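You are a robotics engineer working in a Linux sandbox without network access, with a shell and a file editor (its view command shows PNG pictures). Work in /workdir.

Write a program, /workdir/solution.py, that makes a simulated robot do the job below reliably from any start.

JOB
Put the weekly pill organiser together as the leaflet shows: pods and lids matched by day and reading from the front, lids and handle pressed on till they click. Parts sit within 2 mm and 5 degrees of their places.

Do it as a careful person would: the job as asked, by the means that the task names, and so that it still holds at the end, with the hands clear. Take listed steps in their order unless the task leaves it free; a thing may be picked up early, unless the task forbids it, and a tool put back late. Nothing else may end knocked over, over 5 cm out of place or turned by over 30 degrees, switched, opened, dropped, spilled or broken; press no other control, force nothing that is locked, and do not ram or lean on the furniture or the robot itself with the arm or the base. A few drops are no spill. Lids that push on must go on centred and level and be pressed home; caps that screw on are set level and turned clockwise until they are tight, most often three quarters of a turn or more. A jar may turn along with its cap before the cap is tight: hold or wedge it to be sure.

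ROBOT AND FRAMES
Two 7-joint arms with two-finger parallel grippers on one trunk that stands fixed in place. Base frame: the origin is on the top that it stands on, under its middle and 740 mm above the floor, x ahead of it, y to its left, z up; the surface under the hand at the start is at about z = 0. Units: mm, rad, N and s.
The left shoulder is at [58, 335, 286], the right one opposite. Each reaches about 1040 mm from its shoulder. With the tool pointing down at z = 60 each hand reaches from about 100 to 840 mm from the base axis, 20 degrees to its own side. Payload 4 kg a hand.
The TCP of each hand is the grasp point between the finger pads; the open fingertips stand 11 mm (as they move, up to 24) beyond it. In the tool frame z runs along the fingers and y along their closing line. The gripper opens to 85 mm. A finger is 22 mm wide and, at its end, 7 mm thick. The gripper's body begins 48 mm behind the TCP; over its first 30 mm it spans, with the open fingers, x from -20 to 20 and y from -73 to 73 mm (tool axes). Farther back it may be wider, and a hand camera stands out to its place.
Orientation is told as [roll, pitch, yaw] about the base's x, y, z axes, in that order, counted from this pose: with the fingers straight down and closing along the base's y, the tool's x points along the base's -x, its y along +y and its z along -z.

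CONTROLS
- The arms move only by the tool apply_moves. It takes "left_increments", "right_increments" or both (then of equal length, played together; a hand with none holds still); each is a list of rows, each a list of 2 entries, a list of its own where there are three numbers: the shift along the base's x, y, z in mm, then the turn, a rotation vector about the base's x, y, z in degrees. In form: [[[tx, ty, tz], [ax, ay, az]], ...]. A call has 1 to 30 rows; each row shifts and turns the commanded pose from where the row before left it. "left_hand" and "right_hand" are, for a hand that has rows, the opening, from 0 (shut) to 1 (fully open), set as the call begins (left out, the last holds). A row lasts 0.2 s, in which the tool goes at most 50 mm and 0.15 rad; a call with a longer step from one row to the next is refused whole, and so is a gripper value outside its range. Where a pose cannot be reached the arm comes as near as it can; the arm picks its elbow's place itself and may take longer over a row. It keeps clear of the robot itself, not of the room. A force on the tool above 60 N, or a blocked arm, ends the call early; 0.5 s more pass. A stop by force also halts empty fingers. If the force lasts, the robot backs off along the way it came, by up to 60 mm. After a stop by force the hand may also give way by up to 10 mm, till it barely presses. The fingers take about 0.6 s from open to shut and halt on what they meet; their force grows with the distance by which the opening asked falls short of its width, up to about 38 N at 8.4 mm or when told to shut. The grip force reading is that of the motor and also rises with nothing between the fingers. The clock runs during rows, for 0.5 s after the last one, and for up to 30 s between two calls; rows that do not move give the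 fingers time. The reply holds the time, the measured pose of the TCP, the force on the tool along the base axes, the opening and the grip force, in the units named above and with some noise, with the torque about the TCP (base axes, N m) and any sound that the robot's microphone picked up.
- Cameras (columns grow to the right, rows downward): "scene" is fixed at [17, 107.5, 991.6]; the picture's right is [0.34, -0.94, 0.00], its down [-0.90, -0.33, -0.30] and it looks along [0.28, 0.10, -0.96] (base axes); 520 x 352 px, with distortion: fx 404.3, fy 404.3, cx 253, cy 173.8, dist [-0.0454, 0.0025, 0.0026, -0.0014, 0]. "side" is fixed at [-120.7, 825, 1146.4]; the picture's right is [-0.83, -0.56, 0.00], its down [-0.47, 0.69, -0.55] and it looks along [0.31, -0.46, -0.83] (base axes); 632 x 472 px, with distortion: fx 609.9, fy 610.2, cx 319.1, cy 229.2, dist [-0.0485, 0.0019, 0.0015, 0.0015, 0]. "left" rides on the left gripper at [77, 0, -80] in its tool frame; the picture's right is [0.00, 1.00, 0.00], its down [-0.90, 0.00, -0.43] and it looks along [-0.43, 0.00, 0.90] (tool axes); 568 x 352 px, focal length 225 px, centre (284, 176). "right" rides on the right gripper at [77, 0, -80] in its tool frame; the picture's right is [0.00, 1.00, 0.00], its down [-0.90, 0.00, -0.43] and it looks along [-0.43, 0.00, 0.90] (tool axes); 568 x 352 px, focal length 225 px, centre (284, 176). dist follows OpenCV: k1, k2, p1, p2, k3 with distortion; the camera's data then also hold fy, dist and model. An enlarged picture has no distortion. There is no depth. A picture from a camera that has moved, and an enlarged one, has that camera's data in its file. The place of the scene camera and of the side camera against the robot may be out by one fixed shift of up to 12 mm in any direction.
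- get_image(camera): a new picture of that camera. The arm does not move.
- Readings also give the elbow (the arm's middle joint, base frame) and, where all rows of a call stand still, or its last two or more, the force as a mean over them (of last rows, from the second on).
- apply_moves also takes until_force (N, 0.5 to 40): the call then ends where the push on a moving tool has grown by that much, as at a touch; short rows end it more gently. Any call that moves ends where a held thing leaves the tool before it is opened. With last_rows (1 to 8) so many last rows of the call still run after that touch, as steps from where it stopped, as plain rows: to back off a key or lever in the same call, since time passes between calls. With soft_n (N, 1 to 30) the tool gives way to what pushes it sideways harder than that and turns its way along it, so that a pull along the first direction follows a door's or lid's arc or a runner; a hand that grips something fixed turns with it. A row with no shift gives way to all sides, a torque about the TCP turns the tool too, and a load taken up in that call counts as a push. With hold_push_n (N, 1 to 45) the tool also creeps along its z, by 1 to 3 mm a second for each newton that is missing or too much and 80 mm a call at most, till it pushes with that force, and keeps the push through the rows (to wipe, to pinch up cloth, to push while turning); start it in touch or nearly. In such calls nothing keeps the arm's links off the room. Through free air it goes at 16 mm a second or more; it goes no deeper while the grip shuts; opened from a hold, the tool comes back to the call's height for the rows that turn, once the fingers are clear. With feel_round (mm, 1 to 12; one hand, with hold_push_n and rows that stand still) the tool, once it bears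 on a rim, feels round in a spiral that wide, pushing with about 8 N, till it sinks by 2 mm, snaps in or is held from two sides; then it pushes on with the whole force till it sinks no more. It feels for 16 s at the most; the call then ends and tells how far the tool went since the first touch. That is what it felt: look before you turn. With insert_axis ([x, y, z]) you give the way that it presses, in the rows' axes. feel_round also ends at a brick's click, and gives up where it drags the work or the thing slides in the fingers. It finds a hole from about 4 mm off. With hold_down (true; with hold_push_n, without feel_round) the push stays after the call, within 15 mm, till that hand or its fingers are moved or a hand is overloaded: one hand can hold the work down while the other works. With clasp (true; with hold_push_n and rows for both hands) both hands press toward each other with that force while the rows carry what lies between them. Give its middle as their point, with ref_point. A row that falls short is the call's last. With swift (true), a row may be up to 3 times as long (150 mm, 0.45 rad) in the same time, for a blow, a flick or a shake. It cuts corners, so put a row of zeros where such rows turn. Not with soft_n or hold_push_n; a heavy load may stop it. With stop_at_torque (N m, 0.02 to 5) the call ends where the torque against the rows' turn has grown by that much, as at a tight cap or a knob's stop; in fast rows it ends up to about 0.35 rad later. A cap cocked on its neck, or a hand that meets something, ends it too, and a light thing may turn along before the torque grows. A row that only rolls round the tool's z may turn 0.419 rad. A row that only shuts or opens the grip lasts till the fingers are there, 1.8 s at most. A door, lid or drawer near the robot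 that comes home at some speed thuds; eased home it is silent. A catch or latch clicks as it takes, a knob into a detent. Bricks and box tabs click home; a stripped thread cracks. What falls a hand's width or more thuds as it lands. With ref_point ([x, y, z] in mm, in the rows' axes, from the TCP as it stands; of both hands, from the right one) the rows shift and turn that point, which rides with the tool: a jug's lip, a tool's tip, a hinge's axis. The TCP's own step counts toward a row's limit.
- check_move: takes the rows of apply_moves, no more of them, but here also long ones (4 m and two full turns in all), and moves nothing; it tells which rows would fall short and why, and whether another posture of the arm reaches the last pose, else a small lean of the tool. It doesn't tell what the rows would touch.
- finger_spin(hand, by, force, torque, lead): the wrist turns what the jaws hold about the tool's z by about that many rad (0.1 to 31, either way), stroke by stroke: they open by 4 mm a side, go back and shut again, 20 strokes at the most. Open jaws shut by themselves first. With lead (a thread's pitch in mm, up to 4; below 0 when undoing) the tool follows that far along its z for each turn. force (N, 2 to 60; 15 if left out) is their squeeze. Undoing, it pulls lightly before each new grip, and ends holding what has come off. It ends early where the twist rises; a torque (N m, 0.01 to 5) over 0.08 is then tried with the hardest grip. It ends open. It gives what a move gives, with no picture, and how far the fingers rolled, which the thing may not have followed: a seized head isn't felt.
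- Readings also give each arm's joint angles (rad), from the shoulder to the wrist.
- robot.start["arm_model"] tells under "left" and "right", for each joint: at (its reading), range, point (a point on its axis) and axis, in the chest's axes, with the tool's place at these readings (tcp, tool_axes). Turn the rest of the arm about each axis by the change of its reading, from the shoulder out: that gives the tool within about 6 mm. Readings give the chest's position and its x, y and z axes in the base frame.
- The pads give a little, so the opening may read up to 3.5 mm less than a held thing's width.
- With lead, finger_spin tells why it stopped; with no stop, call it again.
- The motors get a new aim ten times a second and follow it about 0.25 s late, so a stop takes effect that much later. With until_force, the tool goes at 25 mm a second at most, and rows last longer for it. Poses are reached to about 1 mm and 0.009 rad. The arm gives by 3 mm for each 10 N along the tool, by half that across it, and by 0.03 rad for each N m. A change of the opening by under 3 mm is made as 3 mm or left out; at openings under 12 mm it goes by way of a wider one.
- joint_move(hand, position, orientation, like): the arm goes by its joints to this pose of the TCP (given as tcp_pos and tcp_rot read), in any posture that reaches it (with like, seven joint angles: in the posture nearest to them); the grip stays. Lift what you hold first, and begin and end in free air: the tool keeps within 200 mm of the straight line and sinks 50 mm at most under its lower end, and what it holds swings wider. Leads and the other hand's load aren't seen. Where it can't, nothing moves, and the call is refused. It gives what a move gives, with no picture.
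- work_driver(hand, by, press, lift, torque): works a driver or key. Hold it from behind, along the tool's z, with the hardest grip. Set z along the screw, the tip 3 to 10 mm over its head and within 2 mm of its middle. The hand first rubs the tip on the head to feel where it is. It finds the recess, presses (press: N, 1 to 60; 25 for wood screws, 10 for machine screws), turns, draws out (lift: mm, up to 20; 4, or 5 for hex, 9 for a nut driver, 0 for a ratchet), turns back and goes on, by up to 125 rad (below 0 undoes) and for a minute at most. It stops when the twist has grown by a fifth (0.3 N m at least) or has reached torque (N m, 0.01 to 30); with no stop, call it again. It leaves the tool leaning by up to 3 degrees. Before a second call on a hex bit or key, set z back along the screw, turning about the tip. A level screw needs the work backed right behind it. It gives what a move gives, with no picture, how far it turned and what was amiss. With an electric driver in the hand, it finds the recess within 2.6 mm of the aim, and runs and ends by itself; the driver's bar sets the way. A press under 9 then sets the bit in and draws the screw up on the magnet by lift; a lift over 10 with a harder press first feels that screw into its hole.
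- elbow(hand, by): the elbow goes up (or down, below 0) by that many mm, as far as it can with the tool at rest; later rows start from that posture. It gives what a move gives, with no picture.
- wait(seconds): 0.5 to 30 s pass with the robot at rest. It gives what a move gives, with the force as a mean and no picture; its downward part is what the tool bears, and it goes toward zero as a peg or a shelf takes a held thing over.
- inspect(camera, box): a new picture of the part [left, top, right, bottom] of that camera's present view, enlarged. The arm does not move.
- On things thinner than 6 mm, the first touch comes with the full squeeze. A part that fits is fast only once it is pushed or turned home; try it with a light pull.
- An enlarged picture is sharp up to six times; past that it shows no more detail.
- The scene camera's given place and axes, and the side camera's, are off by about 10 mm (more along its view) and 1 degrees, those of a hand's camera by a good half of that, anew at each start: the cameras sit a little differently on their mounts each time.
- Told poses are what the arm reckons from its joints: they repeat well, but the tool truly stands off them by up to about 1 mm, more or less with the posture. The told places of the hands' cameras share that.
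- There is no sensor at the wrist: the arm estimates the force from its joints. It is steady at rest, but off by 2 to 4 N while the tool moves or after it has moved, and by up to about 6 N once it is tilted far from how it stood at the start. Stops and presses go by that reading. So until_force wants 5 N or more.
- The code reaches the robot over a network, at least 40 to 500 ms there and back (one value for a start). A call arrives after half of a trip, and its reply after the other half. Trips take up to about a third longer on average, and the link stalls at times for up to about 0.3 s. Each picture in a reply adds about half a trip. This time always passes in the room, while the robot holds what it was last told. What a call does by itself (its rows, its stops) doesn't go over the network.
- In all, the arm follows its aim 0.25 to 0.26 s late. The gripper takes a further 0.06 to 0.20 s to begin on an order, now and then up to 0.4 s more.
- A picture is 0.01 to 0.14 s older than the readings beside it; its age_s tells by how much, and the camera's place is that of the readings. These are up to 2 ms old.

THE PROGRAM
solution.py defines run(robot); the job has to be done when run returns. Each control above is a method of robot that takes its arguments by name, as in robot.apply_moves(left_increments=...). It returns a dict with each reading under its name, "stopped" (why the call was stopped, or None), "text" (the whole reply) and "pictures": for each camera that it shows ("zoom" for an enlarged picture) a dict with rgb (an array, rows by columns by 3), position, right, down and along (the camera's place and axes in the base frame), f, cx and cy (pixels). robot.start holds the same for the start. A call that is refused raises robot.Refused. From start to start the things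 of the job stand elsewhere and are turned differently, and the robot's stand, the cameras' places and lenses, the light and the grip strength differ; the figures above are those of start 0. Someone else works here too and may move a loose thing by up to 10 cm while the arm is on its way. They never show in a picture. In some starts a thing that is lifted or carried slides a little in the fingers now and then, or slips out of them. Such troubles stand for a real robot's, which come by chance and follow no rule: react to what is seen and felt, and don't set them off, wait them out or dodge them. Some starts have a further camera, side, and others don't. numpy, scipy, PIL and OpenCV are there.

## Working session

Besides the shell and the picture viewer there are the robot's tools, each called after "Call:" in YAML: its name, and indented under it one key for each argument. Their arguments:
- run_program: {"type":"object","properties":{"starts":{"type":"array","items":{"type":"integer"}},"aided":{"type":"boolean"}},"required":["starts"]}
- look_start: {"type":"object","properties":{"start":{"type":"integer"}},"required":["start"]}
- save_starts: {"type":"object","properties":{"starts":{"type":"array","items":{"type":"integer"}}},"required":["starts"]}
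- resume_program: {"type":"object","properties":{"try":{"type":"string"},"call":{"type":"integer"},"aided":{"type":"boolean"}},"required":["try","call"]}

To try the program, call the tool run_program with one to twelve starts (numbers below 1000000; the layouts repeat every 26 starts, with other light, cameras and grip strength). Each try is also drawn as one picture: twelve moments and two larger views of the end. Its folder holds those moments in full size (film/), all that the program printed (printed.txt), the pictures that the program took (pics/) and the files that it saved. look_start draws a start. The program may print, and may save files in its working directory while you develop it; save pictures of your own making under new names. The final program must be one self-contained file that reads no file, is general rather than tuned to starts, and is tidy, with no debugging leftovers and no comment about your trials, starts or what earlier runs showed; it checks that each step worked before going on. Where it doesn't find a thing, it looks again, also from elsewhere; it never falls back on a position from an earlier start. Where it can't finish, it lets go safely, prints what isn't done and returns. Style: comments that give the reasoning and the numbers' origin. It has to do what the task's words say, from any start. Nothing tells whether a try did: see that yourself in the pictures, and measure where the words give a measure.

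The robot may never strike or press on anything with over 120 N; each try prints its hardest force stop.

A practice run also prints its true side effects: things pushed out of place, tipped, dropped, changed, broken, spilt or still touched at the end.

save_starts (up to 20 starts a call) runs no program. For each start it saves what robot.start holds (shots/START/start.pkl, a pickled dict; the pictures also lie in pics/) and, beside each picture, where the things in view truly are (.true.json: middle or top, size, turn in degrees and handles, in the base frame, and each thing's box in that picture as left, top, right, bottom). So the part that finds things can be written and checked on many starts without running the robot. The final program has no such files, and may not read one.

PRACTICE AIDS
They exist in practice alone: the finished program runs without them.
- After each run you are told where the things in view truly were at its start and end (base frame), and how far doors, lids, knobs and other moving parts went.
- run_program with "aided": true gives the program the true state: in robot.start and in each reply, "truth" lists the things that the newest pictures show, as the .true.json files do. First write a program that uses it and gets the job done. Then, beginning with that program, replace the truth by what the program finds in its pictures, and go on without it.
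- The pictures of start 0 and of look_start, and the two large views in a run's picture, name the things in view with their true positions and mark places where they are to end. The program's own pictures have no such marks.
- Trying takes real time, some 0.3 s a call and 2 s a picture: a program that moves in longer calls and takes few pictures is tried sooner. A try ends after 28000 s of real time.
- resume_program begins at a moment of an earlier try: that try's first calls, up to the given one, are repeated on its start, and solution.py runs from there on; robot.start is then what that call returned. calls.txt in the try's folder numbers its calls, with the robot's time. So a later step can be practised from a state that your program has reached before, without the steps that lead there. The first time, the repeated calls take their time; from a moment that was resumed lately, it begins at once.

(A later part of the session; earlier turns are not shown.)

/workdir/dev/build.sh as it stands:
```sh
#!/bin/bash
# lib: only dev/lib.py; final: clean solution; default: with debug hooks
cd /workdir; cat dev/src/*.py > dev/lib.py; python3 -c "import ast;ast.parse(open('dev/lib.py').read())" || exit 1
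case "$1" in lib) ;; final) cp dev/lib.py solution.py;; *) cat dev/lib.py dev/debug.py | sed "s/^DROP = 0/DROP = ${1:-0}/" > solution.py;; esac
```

```bash
cd /workdir/dev; cat src/40_room.py src/50_arm.py src/60_bench.py
```

```text
# ---------------------------------------------------------------- free space

@lru_cache
def hand_points(opening):
    """Points on the hand in the tool's frame, and the gap that each is to keep."""
    boxes = finger_boxes(opening)
    fingers = np.r_[skin(boxes[:4], 7.5), skin(boxes[4:6], 14)]
    wrist = skin([WRIST], 24)
    wrist[:, :2] = 46 * unit(wrist[:, :2])
    bulk = np.r_[skin([boxes[6], HAND_CAMERA], 19), wrist]
    return np.r_[fingers, bulk], np.r_[np.full(len(fingers), 1.5), np.full(len(bulk), 5)]


def trunk_distance(points):
    """Distance from the robot's fixed parts, of which the columns and the foot are round."""
    gaps = [box_distance(block, points) for block in TRUNK]
    for i, block in enumerate(TRUNK[:3]):
        radius = np.linalg.norm((points - block.mean(0))[..., :2], axis=-1)
        gaps[i] = np.maximum(gaps[i], radius - np.ptp(block[:, 0]) / 2)
    return np.min(gaps, 0)


class Room:
    """Whatever else stands on the table, as a map of heights.

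    A column of space counts as taken up to where the table has been seen through it.
    """

    CELL = 10

    def __init__(self):
        # The leaflet, the tallest thing on the table, ends below the top layer.
        self.cells = grid(np.arange(-250, 900, self.CELL), np.arange(-950, 950, self.CELL),
                          np.arange(5, 280, self.CELL)).astype(np.float32)
        self.taken = np.ones(self.cells.shape[:3], bool)
        self.fields = None

    def keep(self, which):
        self.taken[self.taken] = which
        self.taken = np.logical_and.accumulate(self.taken, 2)
        self.fields = None

    def carve(self, view, doubt=0):
        """Frees what a picture sees through; its aim may be off by `doubt` pixels."""
        mask = view.table_mask()
        if doubt:
            mask = ndimage.binary_erosion(mask, iterations=doubt)
        pixels = view.project(self.cells[self.taken])
        self.keep(~(view.frames(pixels) & sample(mask, pixels, False)))

    def explain(self, distance, rim=14):
        """Frees the cells that a known thing accounts for, with its blurred or shaded rim."""
        self.keep(distance(self.cells[self.taken]) > rim)

    def distances(self):
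        """Each cell's distance from what is taken, and from the table's edge."""
        def depth(inside):
            edt = ndimage.distance_transform_edt
            return (edt(inside) - edt(~inside) - 0.5) * self.CELL

        labels, _ = ndimage.label(self.taken, np.ones((3, 3, 3)))
        specks = (np.bincount(labels.ravel()) <= 5)[labels]
        table = np.zeros(labels.shape[:2], np.uint8)
        seen = np.argwhere(~self.taken[..., 0])[:, ::-1].astype(np.int32)
        cv2.fillConvexPoly(table, cv2.convexHull(seen), 1)
        return depth(~self.taken | specks), depth(table > 0)

    def distance(self, points):
        """Distance from what is taken; a wall may stand wherever the table ends."""
        self.fields = self.fields or self.distances()
        index = ((points - self.cells[0, 0, 0]) / self.CELL).T
        thing, wall = (ndimage.map_coordinates(field, index[:field.ndim], order=1, mode="nearest")
                       for field in self.fields)
        above = points[:, 2] - self.cells[0, 0, -1, 2]
        return np.minimum(np.maximum(thing, above), wall - 15)


# ---------------------------------------------------------------------- arms

DOWN = np.diag([-1.0, 1.0, -1.0])  # the tool's axes at roll = pitch = yaw = 0
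ROW_SHIFT, ROW_TURN, MAX_ROWS = 45, 0.14, 30  # just inside the limits of apply_moves
STILL = [[0.0, 0.0, 0.0], [0.0, 0.0, 0.0]]
# Shoulder to wrist: the elbow folds to 243 mm and stretches to 735 mm.
REACH = (255, 712)
MAX_TWIST = 168 * DEG  # the last joint ends at 175 degrees


def upright(x, y, z, yaw):
    """The tool pointing down."""
    return frame((x, y, z), turn(yaw * Z) @ DOWN)


def lean_and_yaw(pose):
    """Splits the tool's orientation into a yaw and the lean that follows it."""
    axis = np.cross(-Z, pose[:3, 2])
    lean = unit(axis) * np.arctan2(np.linalg.norm(axis), -pose[2, 2])
    return lean, yaw_of(turn(-lean) @ pose[:3, :3] @ DOWN)


def rows_along(poses, step=ROW_SHIFT, angle=ROW_TURN):
    """The rows that lead from the first pose through the others."""
    rows = []
    for a, b in zip(poses, poses[1:]):
        shift, spin = b[:3, 3] - a[:3, 3], rotvec_of(b[:3, :3] @ a[:3, :3].T)
        n = int(np.ceil(max(np.linalg.norm(shift) / step, np.linalg.norm(spin) / angle) - 1e-4))
        rows += [[(shift / n).tolist(), (spin / n / DEG).tolist()] for _ in range(n)]
    return rows


class Arm:
    """One arm: its readings, its commanded pose and its reach."""

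    def __init__(self, robot, readings, name):
        self.robot, self.readings, self.name = robot, readings, name
        model = robot.start["arm_model"][name]
        chest = frame(readings["chest position"], np.array(readings["chest axes"]).T)
        joints = apply(chest, model["point"])
        self.shoulder = np.r_[joints[0, :2], joints[1, 2]]
        self.side = np.sign(self.shoulder[1])
        self.upper = np.linalg.norm(joints[3] - joints[1])
        self.fore = np.linalg.norm(joints[5] - joints[3])
        self.hand = np.linalg.norm(apply(chest, model["tcp"]) - joints[5])
        upright_third = turn(-model["at"][1] * np.array(model["axis"][1])) @ model["axis"][2]
        self.third_axis = float(np.sign(upright_third @ model["axis"][0]))
        self.last_axis = np.sign(np.dot(model["axis"][6], model["tool_axes"][2]))
        self.aim = self.pose  # rows add to the commanded pose, not to the measured one
        self.camera = Camera()
        self.first_view = View(robot.start["pictures"][name], self.camera, self)
        self.load = None  # the part in the fingers
        self.span = 0.0  # the opening with which they took it
        self.snaps = 0  # how many the microphone has picked up, less the pops that undid one

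    @property
    def pose(self):
        angles = self.readings[self.name + "_tcp_rot"]
        return frame(self.readings[self.name + "_tcp_pos"],
                     Rotation.from_euler("xyz", angles).as_matrix() @ DOWN)

    @property
    def opening(self):
        return self.readings[self.name + "_width"]

    def wrist(self, pose):
        """The wrist's centre, counted from the shoulder."""
        return pose[:3, 3] - self.hand * pose[:3, 2] - self.shoulder

    def elbow(self, pose):
        """The elbow at its highest, counted from the shoulder."""
        wrist = self.wrist(pose)
        span = np.clip(np.linalg.norm(wrist), *REACH)
        ahead = unit(wrist)
        along = (self.upper ** 2 - self.fore ** 2 + span ** 2) / (2 * span)
        return along * ahead + np.sqrt(self.upper ** 2 - along ** 2) * unit(Z - ahead[2] * ahead)

    def twist(self, pose):
        """The last joint's angle with the elbow up; 0 with the camera outward."""
        forearm = pose[:3, :3].T @ (self.wrist(pose) - self.elbow(pose))
        return np.arctan2(forearm[1], forearm[0])

    def reaches(self, pose):
        return (REACH[0] <= np.linalg.norm(self.wrist(pose)) <= REACH[1]
                and abs(self.twist(pose)) <= MAX_TWIST)

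    def drawn_in(self, pose):
        """The pose, shifted level toward or away from the shoulder till it is in reach."""
        wrist = self.wrist(pose)
        radius = np.hypot(*wrist[:2])
        limits = np.sqrt(np.maximum(np.square(REACH) - wrist[2] ** 2, 120 ** 2)) + (0.1, -0.1)
        return shifted(pose, unit(wrist * (1, 1, 0)) * (np.clip(radius, *limits) - radius))

    def sweep(self, start, goal):
        """Poses from start to goal that stay in reach and never overwind the wrist."""
        (lean0, yaw0), (lean1, yaw1) = lean_and_yaw(start), lean_and_yaw(goal)
        bearing0, bearing1 = (np.arctan2(*self.wrist(p)[1::-1]) for p in (start, goal))
        # With the elbow swung aside the twist can pass half a turn; the joint tells which way.
        joint = -self.last_axis * self.readings[self.name + "_joint angles"][6]
        twist0 = joint + wrap(self.twist(start) - joint)
        rough = self.twist(goal) - twist0 + bearing1 - bearing0
        spin = rough + wrap(yaw1 - yaw0 - rough)
        shift = goal[:3, 3] - start[:3, 3]
        n = int(max(np.linalg.norm(shift) / ROW_SHIFT,
                    np.hypot(spin, np.linalg.norm(lean1 - lean0)) / ROW_TURN) * 1.15) + 1
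        poses = []
        for s in np.arange(1, n) / n:
            lean = turn(lean0 + s * (lean1 - lean0))
            pose = self.drawn_in(frame(start[:3, 3] + s * shift, lean @ DOWN))
            detour = np.arctan2(*self.wrist(pose)[1::-1]) - bearing0 - s * (bearing1 - bearing0)
            poses.append(pose @ flat(0, 0, 0, -(yaw0 + s * spin + detour)))
        return poses + [goal]

    def allows(self, poses):
        """Asks the robot whether it can follow the poses, clear of itself."""
        if len(poses) > MAX_ROWS:
            poses = [poses[i] for i in np.linspace(0, len(poses) - 3, MAX_ROWS - 2, dtype=int)
                     ] + poses[-2:]
        rows = rows_along([self.aim] + poses, 1000, np.pi) or [STILL]
        try:
            reply = self.robot.check_move(**{self.name + "_increments": rows})
        except self.robot.Refused:
            return False
        return "would fall short" not in reply["text"]

    def play(self, rows, **options):
        """Runs rows, keeps track of the commanded pose and returns the last reply."""
        for first in range(0, len(rows), MAX_ROWS):
            batch = rows[first:first + MAX_ROWS]
            reply = self.robot.apply_moves(**{self.name + "_increments": batch}, **options)
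            self.readings.update(reply)
            for sounds in re.findall("heard:(.*)", reply["text"]):
                self.snaps += len(re.findall("snap|click", sounds)) - sounds.count("pop")
            for shift, spin in batch:
                self.aim = frame(self.aim[:3, 3] + shift,
                                 turn(np.array(spin) * DEG) @ self.aim[:3, :3])
            cut = reply["stopped"] or "out of reach" in reply["text"]
            if "on the row's line" in reply["text"]:
                way = unit(np.array(batch[0][0]))
                self.aim = shifted(self.aim, way * (way @ (self.pose - self.aim)[:3, 3]))
            elif cut or "hold_push_n" in options:
                self.aim = self.pose
            if self.load and ("left the tool" in reply["text"] or self.opening < self.span - 5):
                part, self.load = self.load, None
                part.lose()
                raise Trouble(f"the {part.name} slipped out of the fingers")
            if cut:
                break
        return reply

    def follow(self, *legs, step=ROW_SHIFT):
        """Moves through free air along lists of poses; a rest after each keeps the corner."""
        rows, end = [], self.aim
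        for leg in legs:
            moves, end = rows_along([end] + leg, step), leg[-1]
            rows += moves + [STILL] * bool(moves)
        reply = self.play(rows or [STILL])
        distance, angle = gap(self.pose, end)
        if distance > 1.2 or angle > 0.012:  # more than the arm's own scatter
            self.aim = self.pose
        if reply["stopped"]:
            raise Trouble(reply["stopped"])
        if distance > 6 or angle > 3 * DEG:
            raise FellShort(f"the {self.name} hand fell {distance:.0f} mm short")

    def back_off(self, by, step=ROW_SHIFT):
        """Moves off the work. A press leaves the commanded pose up to 20 mm under the true one."""
        goal = shifted(self.aim, by)
        reply = self.play(rows_along([self.aim, goal], step) + [STILL])
        if reply["stopped"]:
            raise Trouble(reply["stopped"])
        if gap(self.pose, goal)[0] > 1.2:
            self.aim = self.pose
            self.play(rows_along([self.aim, goal]) + [STILL])

    def lower(self, goal):
        """Goes slowly down to a pose or onto something; returns the height left over."""
        for _ in range(4):  # the estimated force can jump in free air, so a touch is tried twice
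            before = self.pose[2, 3]
            reply = self.play(rows_along([self.aim, goal], 3) or [STILL], until_force=7)
            left = self.pose[2, 3] - goal[2, 3]
            if not reply["stopped"] or left < 1.5 or before - self.pose[2, 3] < 1.5:
                break
        return left

    def press(self, force, **options):
        """Pushes straight down; 1.6 s lets the force build up."""
        self.play([STILL] * 8, hold_push_n=force, insert_axis=[0, 0, -1], **options)

    def set_opening(self, width):
        self.play([STILL], **{self.name + "_hand": float(np.clip(width / 85, 0, 1))})

    def keep_elbow_up(self):
        """The elbow drifts aside over many moves, and the reach with it."""
        sag = self.shoulder[2] + self.elbow(self.pose)[2] - self.readings[self.name + "_elbow"][2]
        if sag > 35:
            with suppress(self.robot.Refused):
                self.readings.update(self.robot.elbow(hand=self.name, by=float(sag)))
                self.aim = self.pose

    def unwind(self):
        """With the upper arm upright, joints 1 and 3 share an axis and can trade their angles."""
        joints = self.readings[self.name + "_joint angles"]
        if abs(joints[2]) > 0.4:
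            like = [joints[0] + self.third_axis * joints[2], 0, 0, joints[3], 0, *joints[5:]]
            with suppress(self.robot.Refused):
                self.readings.update(self.robot.joint_move(
                    hand=self.name, position=self.readings[self.name + "_tcp_pos"],
                    orientation=self.readings[self.name + "_tcp_rot"], like=like))
                self.aim = self.pose

    def view_from(self, pose):
        return self.first_view.moved(pose, self.opening)

    def look(self, at=None):
        """Takes a picture, enlarged round the points if some are given."""
        if at is None:
            return View(self.robot.get_image(camera=self.name)["pictures"][self.name],
                        self.camera, self)
        view = self.view_from(self.pose)
        pixels = view.project(at)
        size = view.size * np.clip(((np.ptp(pixels, axis=0) + 16) / view.size).max(), 1 / 5, 1)
        low = np.clip((pixels.min(0) + pixels.max(0) - size) / 2, 0, view.size - size)
        window = np.r_[low, low + size].astype(int).tolist()
        reply = self.robot.inspect(camera=self.name, box=window)
        return View(reply["pictures"]["zoom"], self.camera, self)


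# ------------------------------------------------------------ getting about

HIGH = 330  # the height at which a hand clears everything on the table
TRAVEL_GAP = 8  # kept on top of the hand's own margins while it moves sideways


class Bench:
    """What is known about the table, and moves that keep clear of it."""

    def __init__(self, robot):
        self.robot = robot
        readings = dict(robot.start)
        self.arms = [Arm(robot, readings, name) for name in ("left", "right")]
        self.active = None  # the arm for which the other has made way
        self.caddy = Part("caddy")
        self.parts = [Part(kind, day) for kind in ("pod", "lid") for day in range(7)]
        self.parts.append(Part("handle"))
        self.room = Room()

    def things(self, but=None):
        """The parts whose place is known."""
        return [p for p in [self.caddy] + self.parts if not p.in_doubt and p is not but]

    def free_around(self, points, but=None):
        """Each point's distance from the nearest obstacle."""
        gaps = np.minimum(self.room.distance(points), trunk_distance(points) - 3)
        low = points[:, 2] < 120
        for thing in self.things(but):
            if but is None or thing.carrier is not but:
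                extra = 3 if thing.kind == "handle" else 0  # the lightest touch tips it over
                gaps[low] = np.minimum(gaps[low], thing.distance(points[low]) - extra)
        return gaps

    def clearance(self, poses, opening, load=None, but=None):
        """The least gap that the hand and its load have to spare at these poses."""
        points, margins = hand_points(round(opening))
        if load:
            carried = apply(load.local, skin(load.boxes, 9))
            points, margins = np.r_[points, carried], np.r_[margins, np.zeros(len(carried))]
        cloud = np.concatenate([apply(pose, points) for pose in poses])
        gaps = np.minimum(self.free_around(cloud, load or but), cloud[:, 2] + 1)
        return (gaps - np.tile(margins, len(poses))).min()

    def route(self, arm, goal, then=()):
        """The legs up, across and down to a goal from which the arm can go on, or None.

        The lowest way is taken, so that a part that slips doesn't fall far.
        """
        def spare(poses):
            return self.clearance(poses, arm.opening, arm.load)

        def climb(pose, height, slant):
            way = pose[:3, 2] / pose[2, 2] if slant else Z
            rise = max(height - pose[2, 3], 0)
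            top = arm.drawn_in(shifted(pose, Z * rise + (way - Z) * min(rise, 110)))
            return [shifted(pose, s * (top - pose)[:3, 3])
                    for s in np.linspace(0, 1, int(rise / 20) + 2)]

        ends = arm.aim, goal
        floors = [min(0, spare([end])) - 1 for end in ends]
        need = min(TRAVEL_GAP, spare(climb(arm.aim, HIGH, False)[-1:]) - 1)
        leaning = min(-end[2, 2] for end in ends) < np.cos(5 * DEG)
        height, ceiling = min(end[2, 3] for end in ends), HIGH + 90
        while height <= ceiling:
            step = 15 if height < 150 else 30
            for slant in (False, True)[:1 + leaning]:
                up, down = (climb(end, height, slant) for end in ends)
                if not arm.reaches(down[-1]) or spare(up) < floors[0] or spare(down) < floors[1]:
                    continue
                across = arm.sweep(up[-1], down[-1])
                halves = [shifted(a, (b - a)[:3, 3] / 2) for a, b in zip(up[-1:] + across, across)]
                if spare(across + halves + up[-1:]) >= need:
                    if arm.allows([up[-1], *across, goal, *then]):
                        return up[-1:], across, [goal]
                    step = 70
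            height += step
        return None

    def go_to(self, arm, goal):
        """Takes a hand to a pose; tells whether it got there."""
        for _ in range(2):  # on a long way the elbow may end up elsewhere than in the check
            if not (legs := self.route(arm, goal)):
                break
            try:
                arm.follow(*legs)
            except FellShort:
                legs = None
            arm.keep_elbow_up()
            if legs:
                return True
        return False

    def go_to_first(self, arm, poses):
        """Goes to the first of the poses that can be reached; tells whether there was one."""
        clear = (pose for pose in poses if arm.reaches(pose)
                 and self.clearance([pose], arm.opening, arm.load) >= TRAVEL_GAP)
        return any(self.go_to(arm, pose) for pose in itertools.islice(clear, 30))

    def travel(self, arm, goal):
        if not self.go_to(arm, goal):
            raise Trouble(f"the {arm.name} hand has no clear way")

    def station(self, arm, x, y):
        """Takes a hand high above the table, as near to a spot as it can get."""
        spots = grid(np.arange(-100, 600, 50), np.arange(-800, 801, 50), [HIGH]).reshape(-1, 3)
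        spots = spots[np.argsort(np.hypot(spots[:, 0] - x, spots[:, 1] - y))]
        return self.go_to_first(arm, (
            upright(*spot, np.arctan2(inward[1], inward[0]))
            for spot, inward in zip(spots, arm.shoulder - spots) if np.hypot(*inward[:2]) > 230))

    def park(self, arm):
        """Swings a hand outward, to 310 mm from its shoulder, where the upper arm is upright."""
        bearings = arm.side * np.arange(80, -60, -10) * DEG
        if self.go_to_first(arm, (flat(*arm.shoulder[:2], 0, bearing) @ upright(310, 0, HIGH, np.pi)
                                  for bearing in bearings)):
            arm.unwind()
        else:
            self.station(arm, 100, arm.side * 700)

    def engage(self, arm):
        """Moves the other arm out of the way."""
        if self.active is not arm:
            self.arms.sort(key=lambda other: other is not arm)
            self.park(self.arms[1])
            self.active = arm

    def face(self, arm, points, height, wanted=lambda view: True, but=None):
        """Takes the camera to a place that shows the points; tells whether there is one."""
        self.engage(arm)
        middle, here, options = points.mean(0), arm.aim, []
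        for yaw, dx, dy, z in itertools.product(
                np.arange(12) * 30 * DEG, (50, -10, -80, -170), (0, 70, -70, 140, -140, 230, -230),
                (height, min(height + 90, HIGH))):
            pose = upright(*middle[:2], z, yaw) @ frame((-dx, -dy, 0))
            distance, angle = gap(here, pose)
            cost = (np.hypot(dx - 30, dy) + 1.5 * z + 0.3 * distance + 40 * angle
                    + 15 * abs(arm.twist(pose)))
            options.append((cost, pose))
        views = (arm.view_from(pose) for _, pose in sorted(options, key=lambda option: option[0])
                 if arm.reaches(pose))
        return self.go_to_first(arm, (
            view.fingers[0] for view in views
            if wanted(view) and view.frames(view.project(points), 15).all()
            and view.sees(points, self.things(but)).all()))
```

```bash
cd /workdir/dev; awk 'length>100' src/*.py; ./build.sh final; cp -r src src_021; python3 -m pyflakes ../solution.py 2>&1 | head; grep -n -i -E "debug|truth|pickle|open\(" ../solution.py; cat brief.sh
```

```text
python3.13: No module named pyflakes
1594:    def seat_is_open(self):
2049:        elif not (plan := planner.to_seat()) and not planner.seat_is_open():
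#!/bin/bash
# one-line-per-part digest of a run's printed text
for d in /workdir/runs/$1*; do echo "== $(basename $d)"; grep -v '^$' $d/printed.txt | python3 -c "
import sys,re
out=[];cur=''
for l in sys.stdin:
    l=l.rstrip()
    m=re.match(r'(\w+ \w+|handle|caddy) (left|right) ([\d.]+) (\d+) (.*) [\d.]+$',l)
    if m: cur+=' |'+(m[1][:2]+m[1][4])+m[2][0].upper()+(m[4] if m[4]!='0' else '')+('>' if m[5]!='False' else ''); continue
    m=re.match(r'   (touch|pressed|felt) \D*?(-?[\d.]+) (\d )?',l)
    if m: cur+=' '+m[1][0]+'%.1f'%float(m[2])+('*'*int(m[3]) if m[3] else ''); continue
    m=re.match(r'   track .*SLID True \S+ \[(.*?)\]',l)
    if m:
        z=float(m[1].split()[2]); cur+=' s%.1f'%z if abs(z)>1.2 else ''; continue
    m=re.match(r'   seated .*?\[(.*?)\] \[(.*?)\]',l)
    if m and 'UNSEEN' not in l and max(abs(float(x)) for x in m[1].split())<1.5 and max(abs(float(x)) for x in m[2].split())<3.5: continue
    if cur: print(cur); cur=''
    print(l[:170])
"; done
```

Call:
run_program:
  starts: [84,92,93,97,80,81,87,88,91,100,101,103]

```text
start 84: the program ran to its end; ended at 896 s after 674 calls; force stops 0; side effects: none; picture: runs/021_start84/film.png
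truly, at the start (base frame, mm): pill caddy middle [154.0, 117.0, 9.0], turned 90.0 degrees; red day pod middle [138.0, 411.0, 14.0], turned -88.0 degrees; orange day pod middle [530.0, 467.0, 14.0], turned -63.0 degrees; yellow day pod middle [255.0, 370.0, 14.0], turned -77.0 degrees; green day pod middle [278.0, 498.0, 14.0], turned -68.0 degrees; blue day pod middle [352.0, 512.0, 14.0], turned -61.0 degrees; purple day pod middle [307.0, 278.0, 14.0], turned -120.0 degrees; pink day pod middle [392.0, 439.0, 14.0], turned 7.0 degrees; red pod lid middle [325.0, -95.0, 7.0], turned 96.0 degrees; orange pod lid middle [341.0, 121.0, 7.0], turned -80.0 degrees; yellow pod lid middle [357.0, 49.0, 7.0], turned -79.0 degrees; green pod lid middle [240.0, 8.0, 7.0], turned -109.0 degrees; blue pod lid middle [451.0, -12.0, 7.0], turned -68.0 degrees; purple pod lid middle [472.0, -83.0, 7.0], turned -59.0 degrees; pink pod lid middle [172.0, -101.0, 7.0], turned -117.0 degrees; caddy handle middle [447.0, 187.0, 32.0], turned -102.0 degrees
truly, at the end (base frame, mm): pill caddy middle [190.0, 139.0, 9.0], turned 89.0 degrees; red day pod middle [183.0, 31.0, 19.0], turned 89.0 degrees; orange day pod middle [184.0, 67.0, 19.0], turned 89.0 degrees; yellow day pod middle [184.0, 103.0, 19.0], turned 89.0 degrees; green day pod middle [184.0, 139.0, 19.0], turned 89.0 degrees; blue day pod middle [185.0, 175.0, 19.0], turned 89.0 degrees; purple day pod middle [185.0, 211.0, 19.0], turned 89.0 degrees; pink day pod middle [186.0, 247.0, 19.0], turned 89.0 degrees; red pod lid middle [183.0, 31.0, 35.0], turned 89.0 degrees; orange pod lid middle [184.0, 67.0, 35.0], turned 89.0 degrees; yellow pod lid middle [184.0, 103.0, 35.0], turned 89.0 degrees; green pod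 lid middle [184.0, 139.0, 35.0], turned 89.0 degrees; blue pod lid middle [185.0, 175.0, 35.0], turned 89.0 degrees; purple pod lid middle [185.0, 211.0, 35.0], turned 89.0 degrees; pink pod lid middle [186.0, 247.0, 35.0], turned 89.0 degrees; caddy handle middle [184.0, 139.0, 37.0], turned -91.0 degrees
The organiser is together.

start 92: the program ran to its end; ended at 905 s after 663 calls; force stops 0; side effects: none; picture: runs/021_start92/film.png
truly, at the start (base frame, mm): pill caddy middle [226.0, 283.0, 9.0], turned -119.0 degrees; red day pod middle [372.0, 527.0, 14.0], turned 59.0 degrees; orange day pod middle [623.0, 299.0, 14.0], turned -119.0 degrees; yellow day pod middle [383.0, 250.0, 14.0], turned -145.0 degrees; green day pod middle [404.0, 437.0, 14.0], turned -51.0 degrees; blue day pod middle [505.0, 388.0, 14.0], turned -114.0 degrees; purple day pod middle [427.0, 355.0, 14.0], turned -123.0 degrees; pink day pod middle [512.0, 262.0, 14.0], turned -146.0 degrees; red pod lid middle [97.0, 19.0, 7.0], turned -117.0 degrees; orange pod lid middle [265.0, -17.0, 7.0], turned 145.0 degrees; yellow pod lid middle [83.0, 126.0, 7.0], turned -122.0 degrees; green pod lid middle [202.0, 29.0, 7.0], turned -111.0 degrees; blue pod lid middle [227.0, -118.0, 7.0], turned -106.0 degrees; purple pod lid middle [147.0, -58.0, 7.0], turned -112.0 degrees; pink pod lid middle [7.0, 154.0, 7.0], turned 68.0 degrees; caddy handle middle [396.0, 120.0, 32.0], turned -149.0 degrees
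truly, at the end (base frame, mm): pill caddy middle [226.0, 283.0, 9.0], turned -119.0 degrees; red day pod middle [284.0, 374.0, 19.0], turned -119.0 degrees; orange day pod middle [266.0, 343.0, 19.0], turned -119.0 degrees; yellow day pod middle [248.0, 312.0, 19.0], turned -119.0 degrees; green day pod middle [231.0, 280.0, 19.0], turned -119.0 degrees; blue day pod middle [213.0, 248.0, 19.0], turned -119.0 degrees; purple day pod middle [196.0, 217.0, 19.0], turned -119.0 degrees; pink day pod middle [178.0, 186.0, 19.0], turned -119.0 degrees; red pod lid middle [284.0, 374.0, 35.0], turned -119.0 degrees; orange pod lid middle [266.0, 343.0, 35.0], turned -119.0 degrees; yellow pod lid middle [248.0, 312.0, 35.0], turned -119.0 degrees; green pod lid middle [231.0, 280.0, 35.0], turned -119.0 degrees; blue pod lid middle [213.0, 248.0, 35.0], turned -119.0 degrees; purple pod lid middle [196.0, 217.0, 35.0], turned -119.0 degrees; pink pod lid middle [178.0, 186.0, 35.0], turned -119.0 degrees; caddy handle middle [231.0, 280.0, 37.0], turned -119.0 degrees
THU pod: the THU pod is no longer where it was
The organiser is together.

start 93: the program ran to its end; ended at 1263 s after 711 calls; force stops 0; side effects: none; picture: runs/021_start93/film.png
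truly, at the start (base frame, mm): pill caddy middle [175.0, -300.0, 9.0], turned 83.0 degrees; red day pod middle [212.0, -31.0, 14.0], turned -55.0 degrees; orange day pod middle [537.0, -40.0, 14.0], turned -111.0 degrees; yellow day pod middle [221.0, -93.0, 14.0], turned -92.0 degrees; green day pod middle [331.0, -24.0, 14.0], turned -66.0 degrees; blue day pod middle [454.0, -7.0, 14.0], turned -100.0 degrees; purple day pod middle [396.0, -207.0, 14.0], turned 0.0 degrees; pink day pod middle [353.0, -124.0, 14.0], turned -70.0 degrees; red pod lid middle [322.0, -624.0, 7.0], turned -129.0 degrees; orange pod lid middle [432.0, -423.0, 7.0], turned -64.0 degrees; yellow pod lid middle [168.0, -500.0, 7.0], turned -115.0 degrees; green pod lid middle [286.0, -444.0, 7.0], turned -83.0 degrees; blue pod lid middle [400.0, -510.0, 7.0], turned -51.0 degrees; purple pod lid middle [494.0, -578.0, 7.0], turned -88.0 degrees; pink pod lid middle [234.0, -603.0, 7.0], turned -85.0 degrees; caddy handle middle [343.0, -323.0, 32.0], turned -88.0 degrees
truly, at the end (base frame, mm): pill caddy middle [222.0, -299.0, 9.0], turned 83.0 degrees; red day pod middle [203.0, -405.0, 19.0], turned 83.0 degrees; orange day pod middle [207.0, -369.0, 19.0], turned 83.0 degrees; yellow day pod middle [212.0, -334.0, 19.0], turned 83.0 degrees; green day pod middle [217.0, -299.0, 19.0], turned 83.0 degrees; blue day pod middle [221.0, -263.0, 19.0], turned 82.0 degrees; purple day pod middle [226.0, -227.0, 19.0], turned 83.0 degrees; pink day pod middle [230.0, -191.0, 19.0], turned 83.0 degrees; red pod lid middle [203.0, -405.0, 35.0], turned 83.0 degrees; orange pod lid middle [207.0, -369.0, 35.0], turned 83.0 degrees; yellow pod lid middle [212.0, -334.0, 35.0], turned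 83.0 degrees; green pod lid middle [217.0, -299.0, 35.0], turned 83.0 degrees; blue pod lid middle [221.0, -263.0, 35.0], turned 83.0 degrees; purple pod lid middle [226.0, -227.0, 35.0], turned 83.0 degrees; pink pod lid middle [230.0, -191.0, 35.0], turned 83.0 degrees; caddy handle middle [217.0, -298.0, 37.0], turned -97.0 degrees
FRI pod: the FRI pod slipped out of the fingers
handle: the handle slipped out of the fingers
The organiser is together.

start 97: the program ran to its end; ended at 749 s after 532 calls; force stops 0; side effects: none; picture: runs/021_start97/film.png
truly, at the start (base frame, mm): pill caddy middle [323.0, -54.0, 9.0], turned -99.0 degrees; red day pod middle [138.0, 245.0, 14.0], turned 158.0 degrees; orange day pod middle [497.0, 203.0, 14.0], turned -121.0 degrees; yellow day pod middle [223.0, 141.0, 14.0], turned -60.0 degrees; green day pod middle [260.0, 236.0, 14.0], turned -77.0 degrees; blue day pod middle [349.0, 255.0, 14.0], turned -96.0 degrees; purple day pod middle [325.0, 180.0, 14.0], turned -96.0 degrees; pink day pod middle [400.0, 136.0, 14.0], turned -79.0 degrees; red pod lid middle [273.0, -376.0, 7.0], turned -91.0 degrees; orange pod lid middle [481.0, -186.0, 7.0], turned -21.0 degrees; yellow pod lid middle [163.0, -271.0, 7.0], turned -102.0 degrees; green pod lid middle [202.0, -172.0, 7.0], turned -70.0 degrees; blue pod lid middle [483.0, -272.0, 7.0], turned 76.0 degrees; purple pod lid middle [344.0, -266.0, 7.0], turned -64.0 degrees; pink pod lid middle [169.0, -335.0, 7.0], turned -94.0 degrees; caddy handle middle [424.0, -70.0, 32.0], turned -93.0 degrees
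truly, at the end (base frame, mm): pill caddy middle [322.0, -52.0, 9.0], turned -98.0 degrees; red day pod middle [345.0, 53.0, 19.0], turned -98.0 degrees; orange day pod middle [339.0, 19.0, 19.0], turned -99.0 degrees; yellow day pod middle [334.0, -18.0, 19.0], turned -98.0 degrees; green day pod middle [329.0, -53.0, 19.0], turned -98.0 degrees; blue day pod middle [323.0, -88.0, 19.0], turned -98.0 degrees; purple day pod middle [318.0, -124.0, 19.0], turned -98.0 degrees; pink day pod middle [313.0, -160.0, 19.0], turned -98.0 degrees; red pod lid middle [345.0, 53.0, 35.0], turned -98.0 degrees; orange pod lid middle [339.0, 19.0, 35.0], turned -99.0 degrees; yellow pod lid middle [334.0, -18.0, 35.0], turned -98.0 degrees; green pod lid middle [329.0, -53.0, 35.0], turned -98.0 degrees; blue pod lid middle [323.0, -88.0, 35.0], turned -98.0 degrees; purple pod lid middle [318.0, -124.0, 35.0], turned -98.0 degrees; pink pod lid middle [313.0, -160.0, 35.0], turned -98.0 degrees; caddy handle middle [328.0, -53.0, 37.0], turned -98.0 degrees
The organiser is together.

start 80: the program ran to its end; ended at 770 s after 555 calls; force stops 0; side effects: none; picture: runs/021_start80/film.png
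truly, at the start (base frame, mm): pill caddy middle [262.0, 182.0, 9.0], turned -89.0 degrees; red day pod middle [139.0, 472.0, 14.0], turned -124.0 degrees; orange day pod middle [493.0, 489.0, 14.0], turned -99.0 degrees; yellow day pod middle [165.0, 329.0, 14.0], turned -110.0 degrees; green day pod middle [234.0, 488.0, 14.0], turned -107.0 degrees; blue day pod middle [310.0, 541.0, 14.0], turned -59.0 degrees; purple day pod middle [233.0, 424.0, 14.0], turned -113.0 degrees; pink day pod middle [415.0, 453.0, 14.0], turned -83.0 degrees; red pod lid middle [320.0, -73.0, 7.0], turned -102.0 degrees; orange pod lid middle [412.0, 20.0, 7.0], turned -74.0 degrees; yellow pod lid middle [162.0, 14.0, 7.0], turned -83.0 degrees; green pod lid middle [340.0, -6.0, 7.0], turned -74.0 degrees; blue pod lid middle [485.0, -101.0, 7.0], turned -89.0 degrees; purple pod lid middle [310.0, -137.0, 7.0], turned -97.0 degrees; pink pod lid middle [235.0, -42.0, 7.0], turned -106.0 degrees; caddy handle middle [398.0, 235.0, 32.0], turned -61.0 degrees
truly, at the end (base frame, mm): pill caddy middle [262.0, 182.0, 9.0], turned -89.0 degrees; red day pod middle [266.0, 290.0, 19.0], turned -89.0 degrees; orange day pod middle [266.0, 254.0, 19.0], turned -89.0 degrees; yellow day pod middle [267.0, 218.0, 19.0], turned -89.0 degrees; green day pod middle [267.0, 182.0, 19.0], turned -89.0 degrees; blue day pod middle [268.0, 146.0, 19.0], turned -89.0 degrees; purple day pod middle [269.0, 110.0, 19.0], turned -89.0 degrees; pink day pod middle [269.0, 74.0, 19.0], turned -89.0 degrees; red pod lid middle [266.0, 290.0, 35.0], turned -89.0 degrees; orange pod lid middle [266.0, 254.0, 35.0], turned -90.0 degrees; yellow pod lid middle [267.0, 218.0, 35.0], turned -89.0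 degrees; green pod lid middle [267.0, 182.0, 35.0], turned -88.0 degrees; blue pod lid middle [268.0, 146.0, 35.0], turned -88.0 degrees; purple pod lid middle [269.0, 110.0, 35.0], turned -89.0 degrees; pink pod lid middle [269.0, 74.0, 35.0], turned -89.0 degrees; caddy handle middle [268.0, 182.0, 37.0], turned -89.0 degrees
SUN pod: the SUN pod is no longer where it was
The organiser is together.

start 81: the program ran to its end; ended at 1058 s after 688 calls; force stops 0; side effects: none; picture: runs/021_start81/film.png
truly, at the start (base frame, mm): pill caddy middle [173.0, 118.0, 9.0], turned -4.0 degrees; red day pod middle [177.0, 358.0, 14.0], turned -79.0 degrees; orange day pod middle [443.0, 361.0, 14.0], turned -71.0 degrees; yellow day pod middle [71.0, 227.0, 14.0], turned -95.0 degrees; green day pod middle [274.0, 402.0, 14.0], turned 146.0 degrees; blue day pod middle [352.0, 392.0, 14.0], turned -86.0 degrees; purple day pod middle [315.0, 238.0, 14.0], turned -95.0 degrees; pink day pod middle [311.0, 293.0, 14.0], turned -82.0 degrees; red pod lid middle [289.0, -213.0, 7.0], turned -85.0 degrees; orange pod lid middle [262.0, -31.0, 7.0], turned -110.0 degrees; yellow pod lid middle [119.0, -38.0, 7.0], turned -118.0 degrees; green pod lid middle [345.0, -48.0, 7.0], turned -119.0 degrees; blue pod lid middle [351.0, -117.0, 7.0], turned -84.0 degrees; purple pod lid middle [429.0, -187.0, 7.0], turned -125.0 degrees; pink pod lid middle [140.0, -210.0, 7.0], turned -57.0 degrees; caddy handle middle [411.0, 77.0, 32.0], turned -93.0 degrees
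truly, at the end (base frame, mm): pill caddy middle [171.0, 121.0, 9.0], turned -3.0 degrees; red day pod middle [63.0, 133.0, 19.0], turned -3.0 degrees; orange day pod middle [99.0, 131.0, 19.0], turned -4.0 degrees; yellow day pod middle [136.0, 129.0, 19.0], turned -3.0 degrees; green day pod middle [171.0, 127.0, 19.0], turned -4.0 degrees; blue day pod middle [207.0, 125.0, 19.0], turned -3.0 degrees; purple day pod middle [243.0, 123.0, 19.0], turned -4.0 degrees; pink day pod middle [279.0, 120.0, 19.0], turned -3.0 degrees; red pod lid middle [63.0, 133.0, 35.0], turned -3.0 degrees; orange pod lid middle [99.0, 131.0, 35.0], turned -4.0 degrees; yellow pod lid middle [136.0, 129.0, 35.0], turned -3.0 degrees; green pod lid middle [171.0, 127.0, 35.0], turned -4.0 degrees; blue pod lid middle [207.0, 125.0, 35.0], turned -3.0 degrees; purple pod lid middle [243.0, 123.0, 35.0], turned -4.0 degrees; pink pod lid middle [279.0, 120.0, 35.0], turned -3.0 degrees; caddy handle middle [171.0, 127.0, 37.0], turned 177.0 degrees
The organiser is together.

start 87: the program ran to its end; ended at 1026 s after 598 calls; force stops 0; side effects: none; picture: runs/021_start87/film.png
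truly, at the start (base frame, mm): pill caddy middle [206.0, 10.0, 9.0], turned 137.0 degrees; red day pod middle [251.0, 304.0, 14.0], turned -66.0 degrees; orange day pod middle [370.0, 331.0, 14.0], turned -105.0 degrees; yellow day pod middle [198.0, 224.0, 14.0], turned 46.0 degrees; green day pod middle [328.0, 274.0, 14.0], turned -99.0 degrees; blue day pod middle [513.0, 248.0, 14.0], turned -79.0 degrees; purple day pod middle [293.0, 216.0, 14.0], turned -96.0 degrees; pink day pod middle [416.0, 247.0, 14.0], turned -98.0 degrees; red pod lid middle [319.0, -286.0, 7.0], turned -129.0 degrees; orange pod lid middle [399.0, -194.0, 7.0], turned -91.0 degrees; yellow pod lid middle [200.0, -222.0, 7.0], turned -90.0 degrees; green pod lid middle [296.0, -183.0, 7.0], turned -78.0 degrees; blue pod lid middle [479.0, -283.0, 7.0], turned -97.0 degrees; purple pod lid middle [487.0, -204.0, 7.0], turned -168.0 degrees; pink pod lid middle [198.0, -311.0, 7.0], turned -86.0 degrees; caddy handle middle [416.0, 26.0, 32.0], turned -85.0 degrees
truly, at the end (base frame, mm): pill caddy middle [141.0, 97.0, 9.0], turned 138.0 degrees; red day pod middle [217.0, 21.0, 19.0], turned 138.0 degrees; orange day pod middle [190.0, 45.0, 19.0], turned 138.0 degrees; yellow day pod middle [164.0, 68.0, 19.0], turned 138.0 degrees; green day pod middle [137.0, 93.0, 19.0], turned 138.0 degrees; blue day pod middle [110.0, 117.0, 19.0], turned 138.0 degrees; purple day pod middle [83.0, 141.0, 19.0], turned 138.0 degrees; pink day pod middle [56.0, 165.0, 19.0], turned 138.0 degrees; red pod lid middle [217.0, 21.0, 35.0], turned 138.0 degrees; orange pod lid middle [190.0, 45.0, 35.0], turned 138.0 degrees; yellow pod lid middle [164.0, 68.0, 35.0], turned 139.0 degrees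; green pod lid middle [137.0, 93.0, 35.0], turned 138.0 degrees; blue pod lid middle [110.0, 117.0, 35.0], turned 138.0 degrees; purple pod lid middle [83.0, 141.0, 35.0], turned 138.0 degrees; pink pod lid middle [56.0, 165.0, 35.0], turned 138.0 degrees; caddy handle middle [137.0, 92.0, 37.0], turned -42.0 degrees
The organiser is together.

start 88: the program ran to its end; ended at 731 s after 515 calls; force stops 0; side effects: none; picture: runs/021_start88/film.png
truly, at the start (base frame, mm): pill caddy middle [214.0, 58.0, 9.0], turned 33.0 degrees; red day pod middle [258.0, 290.0, 14.0], turned 166.0 degrees; orange day pod middle [542.0, 253.0, 14.0], turned -101.0 degrees; yellow day pod middle [170.0, 211.0, 14.0], turned 61.0 degrees; green day pod middle [321.0, 291.0, 14.0], turned -90.0 degrees; blue day pod middle [404.0, 267.0, 14.0], turned -53.0 degrees; purple day pod middle [305.0, 220.0, 14.0], turned -91.0 degrees; pink day pod middle [407.0, 165.0, 14.0], turned -82.0 degrees; red pod lid middle [334.0, -263.0, 7.0], turned -110.0 degrees; orange pod lid middle [406.0, -208.0, 7.0], turned -86.0 degrees; yellow pod lid middle [230.0, -133.0, 7.0], turned -62.0 degrees; green pod lid middle [338.0, -170.0, 7.0], turned -97.0 degrees; blue pod lid middle [509.0, -285.0, 7.0], turned -105.0 degrees; purple pod lid middle [407.0, -308.0, 7.0], turned -102.0 degrees; pink pod lid middle [181.0, -234.0, 7.0], turned -98.0 degrees; caddy handle middle [463.0, -10.0, 32.0], turned -106.0 degrees
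truly, at the end (base frame, mm): pill caddy middle [215.0, 59.0, 9.0], turned 33.0 degrees; red day pod middle [121.0, 5.0, 19.0], turned 33.0 degrees; orange day pod middle [151.0, 24.0, 19.0], turned 33.0 degrees; yellow day pod middle [181.0, 44.0, 19.0], turned 33.0 degrees; green day pod middle [212.0, 64.0, 19.0], turned 33.0 degrees; blue day pod middle [242.0, 84.0, 19.0], turned 33.0 degrees; purple day pod middle [272.0, 103.0, 19.0], turned 33.0 degrees; pink day pod middle [303.0, 122.0, 19.0], turned 33.0 degrees; red pod lid middle [121.0, 5.0, 35.0], turned 33.0 degrees; orange pod lid middle [151.0, 24.0, 35.0], turned 33.0 degrees; yellow pod lid middle [181.0, 44.0, 35.0], turned 33.0 degrees; green pod lid middle [212.0, 64.0, 35.0], turned 33.0 degrees; blue pod lid middle [242.0, 84.0, 35.0], turned 33.0 degrees; purple pod lid middle [272.0, 103.0, 35.0], turned 33.0 degrees; pink pod lid middle [303.0, 122.0, 35.0], turned 33.0 degrees; caddy handle middle [212.0, 64.0, 37.0], turned -147.0 degrees
The organiser is together.

start 91: the program ran to its end; ended at 1026 s after 660 calls; force stops 0; side effects: none; picture: runs/021_start91/film.png
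truly, at the start (base frame, mm): pill caddy middle [191.0, -24.0, 9.0], turned 60.0 degrees; red day pod middle [235.0, 290.0, 14.0], turned -105.0 degrees; orange day pod middle [368.0, 350.0, 14.0], turned -122.0 degrees; yellow day pod middle [171.0, 159.0, 14.0], turned -92.0 degrees; green day pod middle [249.0, 169.0, 14.0], turned -83.0 degrees; blue day pod middle [490.0, 275.0, 14.0], turned -76.0 degrees; purple day pod middle [325.0, 201.0, 14.0], turned -86.0 degrees; pink day pod middle [380.0, 251.0, 14.0], turned -89.0 degrees; red pod lid middle [326.0, -266.0, 7.0], turned -98.0 degrees; orange pod lid middle [405.0, -199.0, 7.0], turned -86.0 degrees; yellow pod lid middle [203.0, -212.0, 7.0], turned -101.0 degrees; green pod lid middle [342.0, -135.0, 7.0], turned -84.0 degrees; blue pod lid middle [488.0, -263.0, 7.0], turned 39.0 degrees; purple pod lid middle [333.0, -329.0, 7.0], turned -88.0 degrees; pink pod lid middle [148.0, -291.0, 7.0], turned -58.0 degrees; caddy handle middle [443.0, 31.0, 32.0], turned -70.0 degrees
truly, at the end (base frame, mm): pill caddy middle [197.0, -26.0, 9.0], turned 58.0 degrees; red day pod middle [135.0, -114.0, 19.0], turned 58.0 degrees; orange day pod middle [154.0, -84.0, 19.0], turned 58.0 degrees; yellow day pod middle [173.0, -53.0, 19.0], turned 59.0 degrees; green day pod middle [192.0, -23.0, 19.0], turned 58.0 degrees; blue day pod middle [210.0, 8.0, 19.0], turned 58.0 degrees; purple day pod middle [229.0, 38.0, 19.0], turned 58.0 degrees; pink day pod middle [248.0, 69.0, 19.0], turned 58.0 degrees; red pod lid middle [135.0, -114.0, 35.0], turned 58.0 degrees; orange pod lid middle [154.0, -84.0, 35.0], turned 58.0 degrees; yellow pod lid middle [173.0, -53.0, 35.0], turned 59.0 degrees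; green pod lid middle [192.0, -23.0, 35.0], turned 58.0 degrees; blue pod lid middle [210.0, 8.0, 35.0], turned 58.0 degrees; purple pod lid middle [229.0, 38.0, 35.0], turned 58.0 degrees; pink pod lid middle [248.0, 69.0, 35.0], turned 58.0 degrees; caddy handle middle [192.0, -23.0, 37.0], turned -122.0 degrees
SUN pod: the SUN pod slipped out of the fingers
TUE lid: the TUE lid is no longer where it was
The organiser is together.

start 100: the program ran to its end; ended at 824 s after 513 calls; force stops 0; side effects: none; picture: runs/021_start100/film.png
truly, at the start (base frame, mm): pill caddy middle [257.0, 26.0, 9.0], turned -134.0 degrees; red day pod middle [178.0, 289.0, 14.0], turned -94.0 degrees; orange day pod middle [389.0, 345.0, 14.0], turned -78.0 degrees; yellow day pod middle [152.0, 222.0, 14.0], turned -74.0 degrees; green day pod middle [289.0, 330.0, 14.0], turned 86.0 degrees; blue day pod middle [389.0, 269.0, 14.0], turned -95.0 degrees; purple day pod middle [296.0, 207.0, 14.0], turned -108.0 degrees; pink day pod middle [455.0, 199.0, 14.0], turned -96.0 degrees; red pod lid middle [309.0, -341.0, 7.0], turned -91.0 degrees; orange pod lid middle [326.0, -263.0, 7.0], turned -99.0 degrees; yellow pod lid middle [236.0, -187.0, 7.0], turned -73.0 degrees; green pod lid middle [359.0, -154.0, 7.0], turned -55.0 degrees; blue pod lid middle [502.0, -256.0, 7.0], turned -50.0 degrees; purple pod lid middle [402.0, -250.0, 7.0], turned -94.0 degrees; pink pod lid middle [218.0, -303.0, 7.0], turned -114.0 degrees; caddy handle middle [446.0, 4.0, 32.0], turned -100.0 degrees
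truly, at the end (base frame, mm): pill caddy middle [259.0, 27.0, 9.0], turned -135.0 degrees; red day pod middle [339.0, 100.0, 19.0], turned -135.0 degrees; orange day pod middle [314.0, 74.0, 19.0], turned -135.0 degrees; yellow day pod middle [289.0, 48.0, 19.0], turned -135.0 degrees; green day pod middle [263.0, 23.0, 19.0], turned -134.0 degrees; blue day pod middle [238.0, -2.0, 19.0], turned -135.0 degrees; purple day pod middle [212.0, -28.0, 19.0], turned -135.0 degrees; pink day pod middle [187.0, -54.0, 19.0], turned -135.0 degrees; red pod lid middle [339.0, 100.0, 35.0], turned -135.0 degrees; orange pod lid middle [314.0, 74.0, 35.0], turned -135.0 degrees; yellow pod lid middle [289.0, 48.0, 35.0], turned -135.0 degrees; green pod lid middle [263.0, 23.0, 35.0], turned -134.0 degrees; blue pod lid middle [238.0, -2.0, 35.0], turned -135.0 degrees; purple pod lid middle [212.0, -28.0, 35.0], turned -135.0 degrees; pink pod lid middle [187.0, -54.0, 35.0], turned -135.0 degrees; caddy handle middle [263.0, 23.0, 37.0], turned -135.0 degrees
The organiser is together.

start 101: the program ran to its end; ended at 950 s after 638 calls; force stops 0; side effects: none; picture: runs/021_start101/film.png
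truly, at the start (base frame, mm): pill caddy middle [217.0, 54.0, 9.0], turned 126.0 degrees; red day pod middle [149.0, 255.0, 14.0], turned -110.0 degrees; orange day pod middle [477.0, 348.0, 14.0], turned -97.0 degrees; yellow day pod middle [222.0, 263.0, 14.0], turned -85.0 degrees; green day pod middle [265.0, 373.0, 14.0], turned -65.0 degrees; blue day pod middle [351.0, 321.0, 14.0], turned -76.0 degrees; purple day pod middle [328.0, 229.0, 14.0], turned -98.0 degrees; pink day pod middle [408.0, 261.0, 14.0], turned -94.0 degrees; red pod lid middle [336.0, -236.0, 7.0], turned -81.0 degrees; orange pod lid middle [394.0, -154.0, 7.0], turned 148.0 degrees; yellow pod lid middle [177.0, -154.0, 7.0], turned -106.0 degrees; green pod lid middle [299.0, -130.0, 7.0], turned -75.0 degrees; blue pod lid middle [532.0, -198.0, 7.0], turned -108.0 degrees; purple pod lid middle [406.0, -259.0, 7.0], turned -87.0 degrees; pink pod lid middle [186.0, -232.0, 7.0], turned 28.0 degrees; caddy handle middle [413.0, 55.0, 32.0], turned -98.0 degrees
truly, at the end (base frame, mm): pill caddy middle [217.0, 53.0, 9.0], turned 126.0 degrees; red day pod middle [276.0, -37.0, 19.0], turned 126.0 degrees; orange day pod middle [255.0, -9.0, 19.0], turned 126.0 degrees; yellow day pod middle [233.0, 21.0, 19.0], turned 126.0 degrees; green day pod middle [212.0, 50.0, 19.0], turned 126.0 degrees; blue day pod middle [191.0, 79.0, 19.0], turned 126.0 degrees; purple day pod middle [170.0, 109.0, 19.0], turned 126.0 degrees; pink day pod middle [149.0, 138.0, 19.0], turned 126.0 degrees; red pod lid middle [276.0, -37.0, 35.0], turned 126.0 degrees; orange pod lid middle [255.0, -9.0, 35.0], turned 126.0 degrees; yellow pod lid middle [233.0, 21.0, 35.0], turned 126.0 degrees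; green pod lid middle [212.0, 50.0, 35.0], turned 126.0 degrees; blue pod lid middle [191.0, 79.0, 35.0], turned 126.0 degrees; purple pod lid middle [170.0, 109.0, 35.0], turned 126.0 degrees; pink pod lid middle [149.0, 138.0, 35.0], turned 126.0 degrees; caddy handle middle [212.0, 50.0, 37.0], turned -54.0 degrees
MON pod: the MON pod slipped out of the fingers
TUE pod: the TUE pod is no longer where it was
The organiser is together.

start 103: the program ran to its end; ended at 1014 s after 559 calls; force stops 0; side effects: none; picture: runs/021_start103/film.png
truly, at the start (base frame, mm): pill caddy middle [198.0, 152.0, 9.0], turned -169.0 degrees; red day pod middle [144.0, 444.0, 14.0], turned 152.0 degrees; orange day pod middle [385.0, 543.0, 14.0], turned -68.0 degrees; yellow day pod middle [318.0, 306.0, 14.0], turned -83.0 degrees; green day pod middle [238.0, 400.0, 14.0], turned -76.0 degrees; blue day pod middle [375.0, 462.0, 14.0], turned -87.0 degrees; purple day pod middle [319.0, 408.0, 14.0], turned -96.0 degrees; pink day pod middle [445.0, 416.0, 14.0], turned -105.0 degrees; red pod lid middle [315.0, -60.0, 7.0], turned -85.0 degrees; orange pod lid middle [414.0, 37.0, 7.0], turned -57.0 degrees; yellow pod lid middle [185.0, 36.0, 7.0], turned -43.0 degrees; green pod lid middle [334.0, 31.0, 7.0], turned -77.0 degrees; blue pod lid middle [494.0, 48.0, 7.0], turned -171.0 degrees; purple pod lid middle [426.0, -47.0, 7.0], turned -53.0 degrees; pink pod lid middle [231.0, -124.0, 7.0], turned -20.0 degrees; caddy handle middle [419.0, 224.0, 32.0], turned -95.0 degrees
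truly, at the end (base frame, mm): pill caddy middle [197.0, 152.0, 9.0], turned -169.0 degrees; red day pod middle [305.0, 168.0, 19.0], turned -169.0 degrees; orange day pod middle [269.0, 161.0, 19.0], turned -169.0 degrees; yellow day pod middle [234.0, 154.0, 19.0], turned -169.0 degrees; green day pod middle [199.0, 147.0, 19.0], turned -168.0 degrees; blue day pod middle [163.0, 140.0, 19.0], turned -169.0 degrees; purple day pod middle [128.0, 133.0, 19.0], turned -169.0 degrees; pink day pod middle [93.0, 125.0, 19.0], turned -168.0 degrees; red pod lid middle [305.0, 168.0, 35.0], turned -169.0 degrees; orange pod lid middle [269.0, 161.0, 35.0], turned -169.0 degrees; yellow pod lid middle [234.0, 154.0, 35.0], turned -169.0 degrees; green pod lid middle [199.0, 147.0, 35.0], turned -168.0 degrees; blue pod lid middle [163.0, 140.0, 35.0], turned -169.0 degrees; purple pod lid middle [128.0, 133.0, 35.0], turned -169.0 degrees; pink pod lid middle [93.0, 125.0, 35.0], turned -168.0 degrees; caddy handle middle [199.0, 146.0, 37.0], turned -169.0 degrees
The organiser is together.
```

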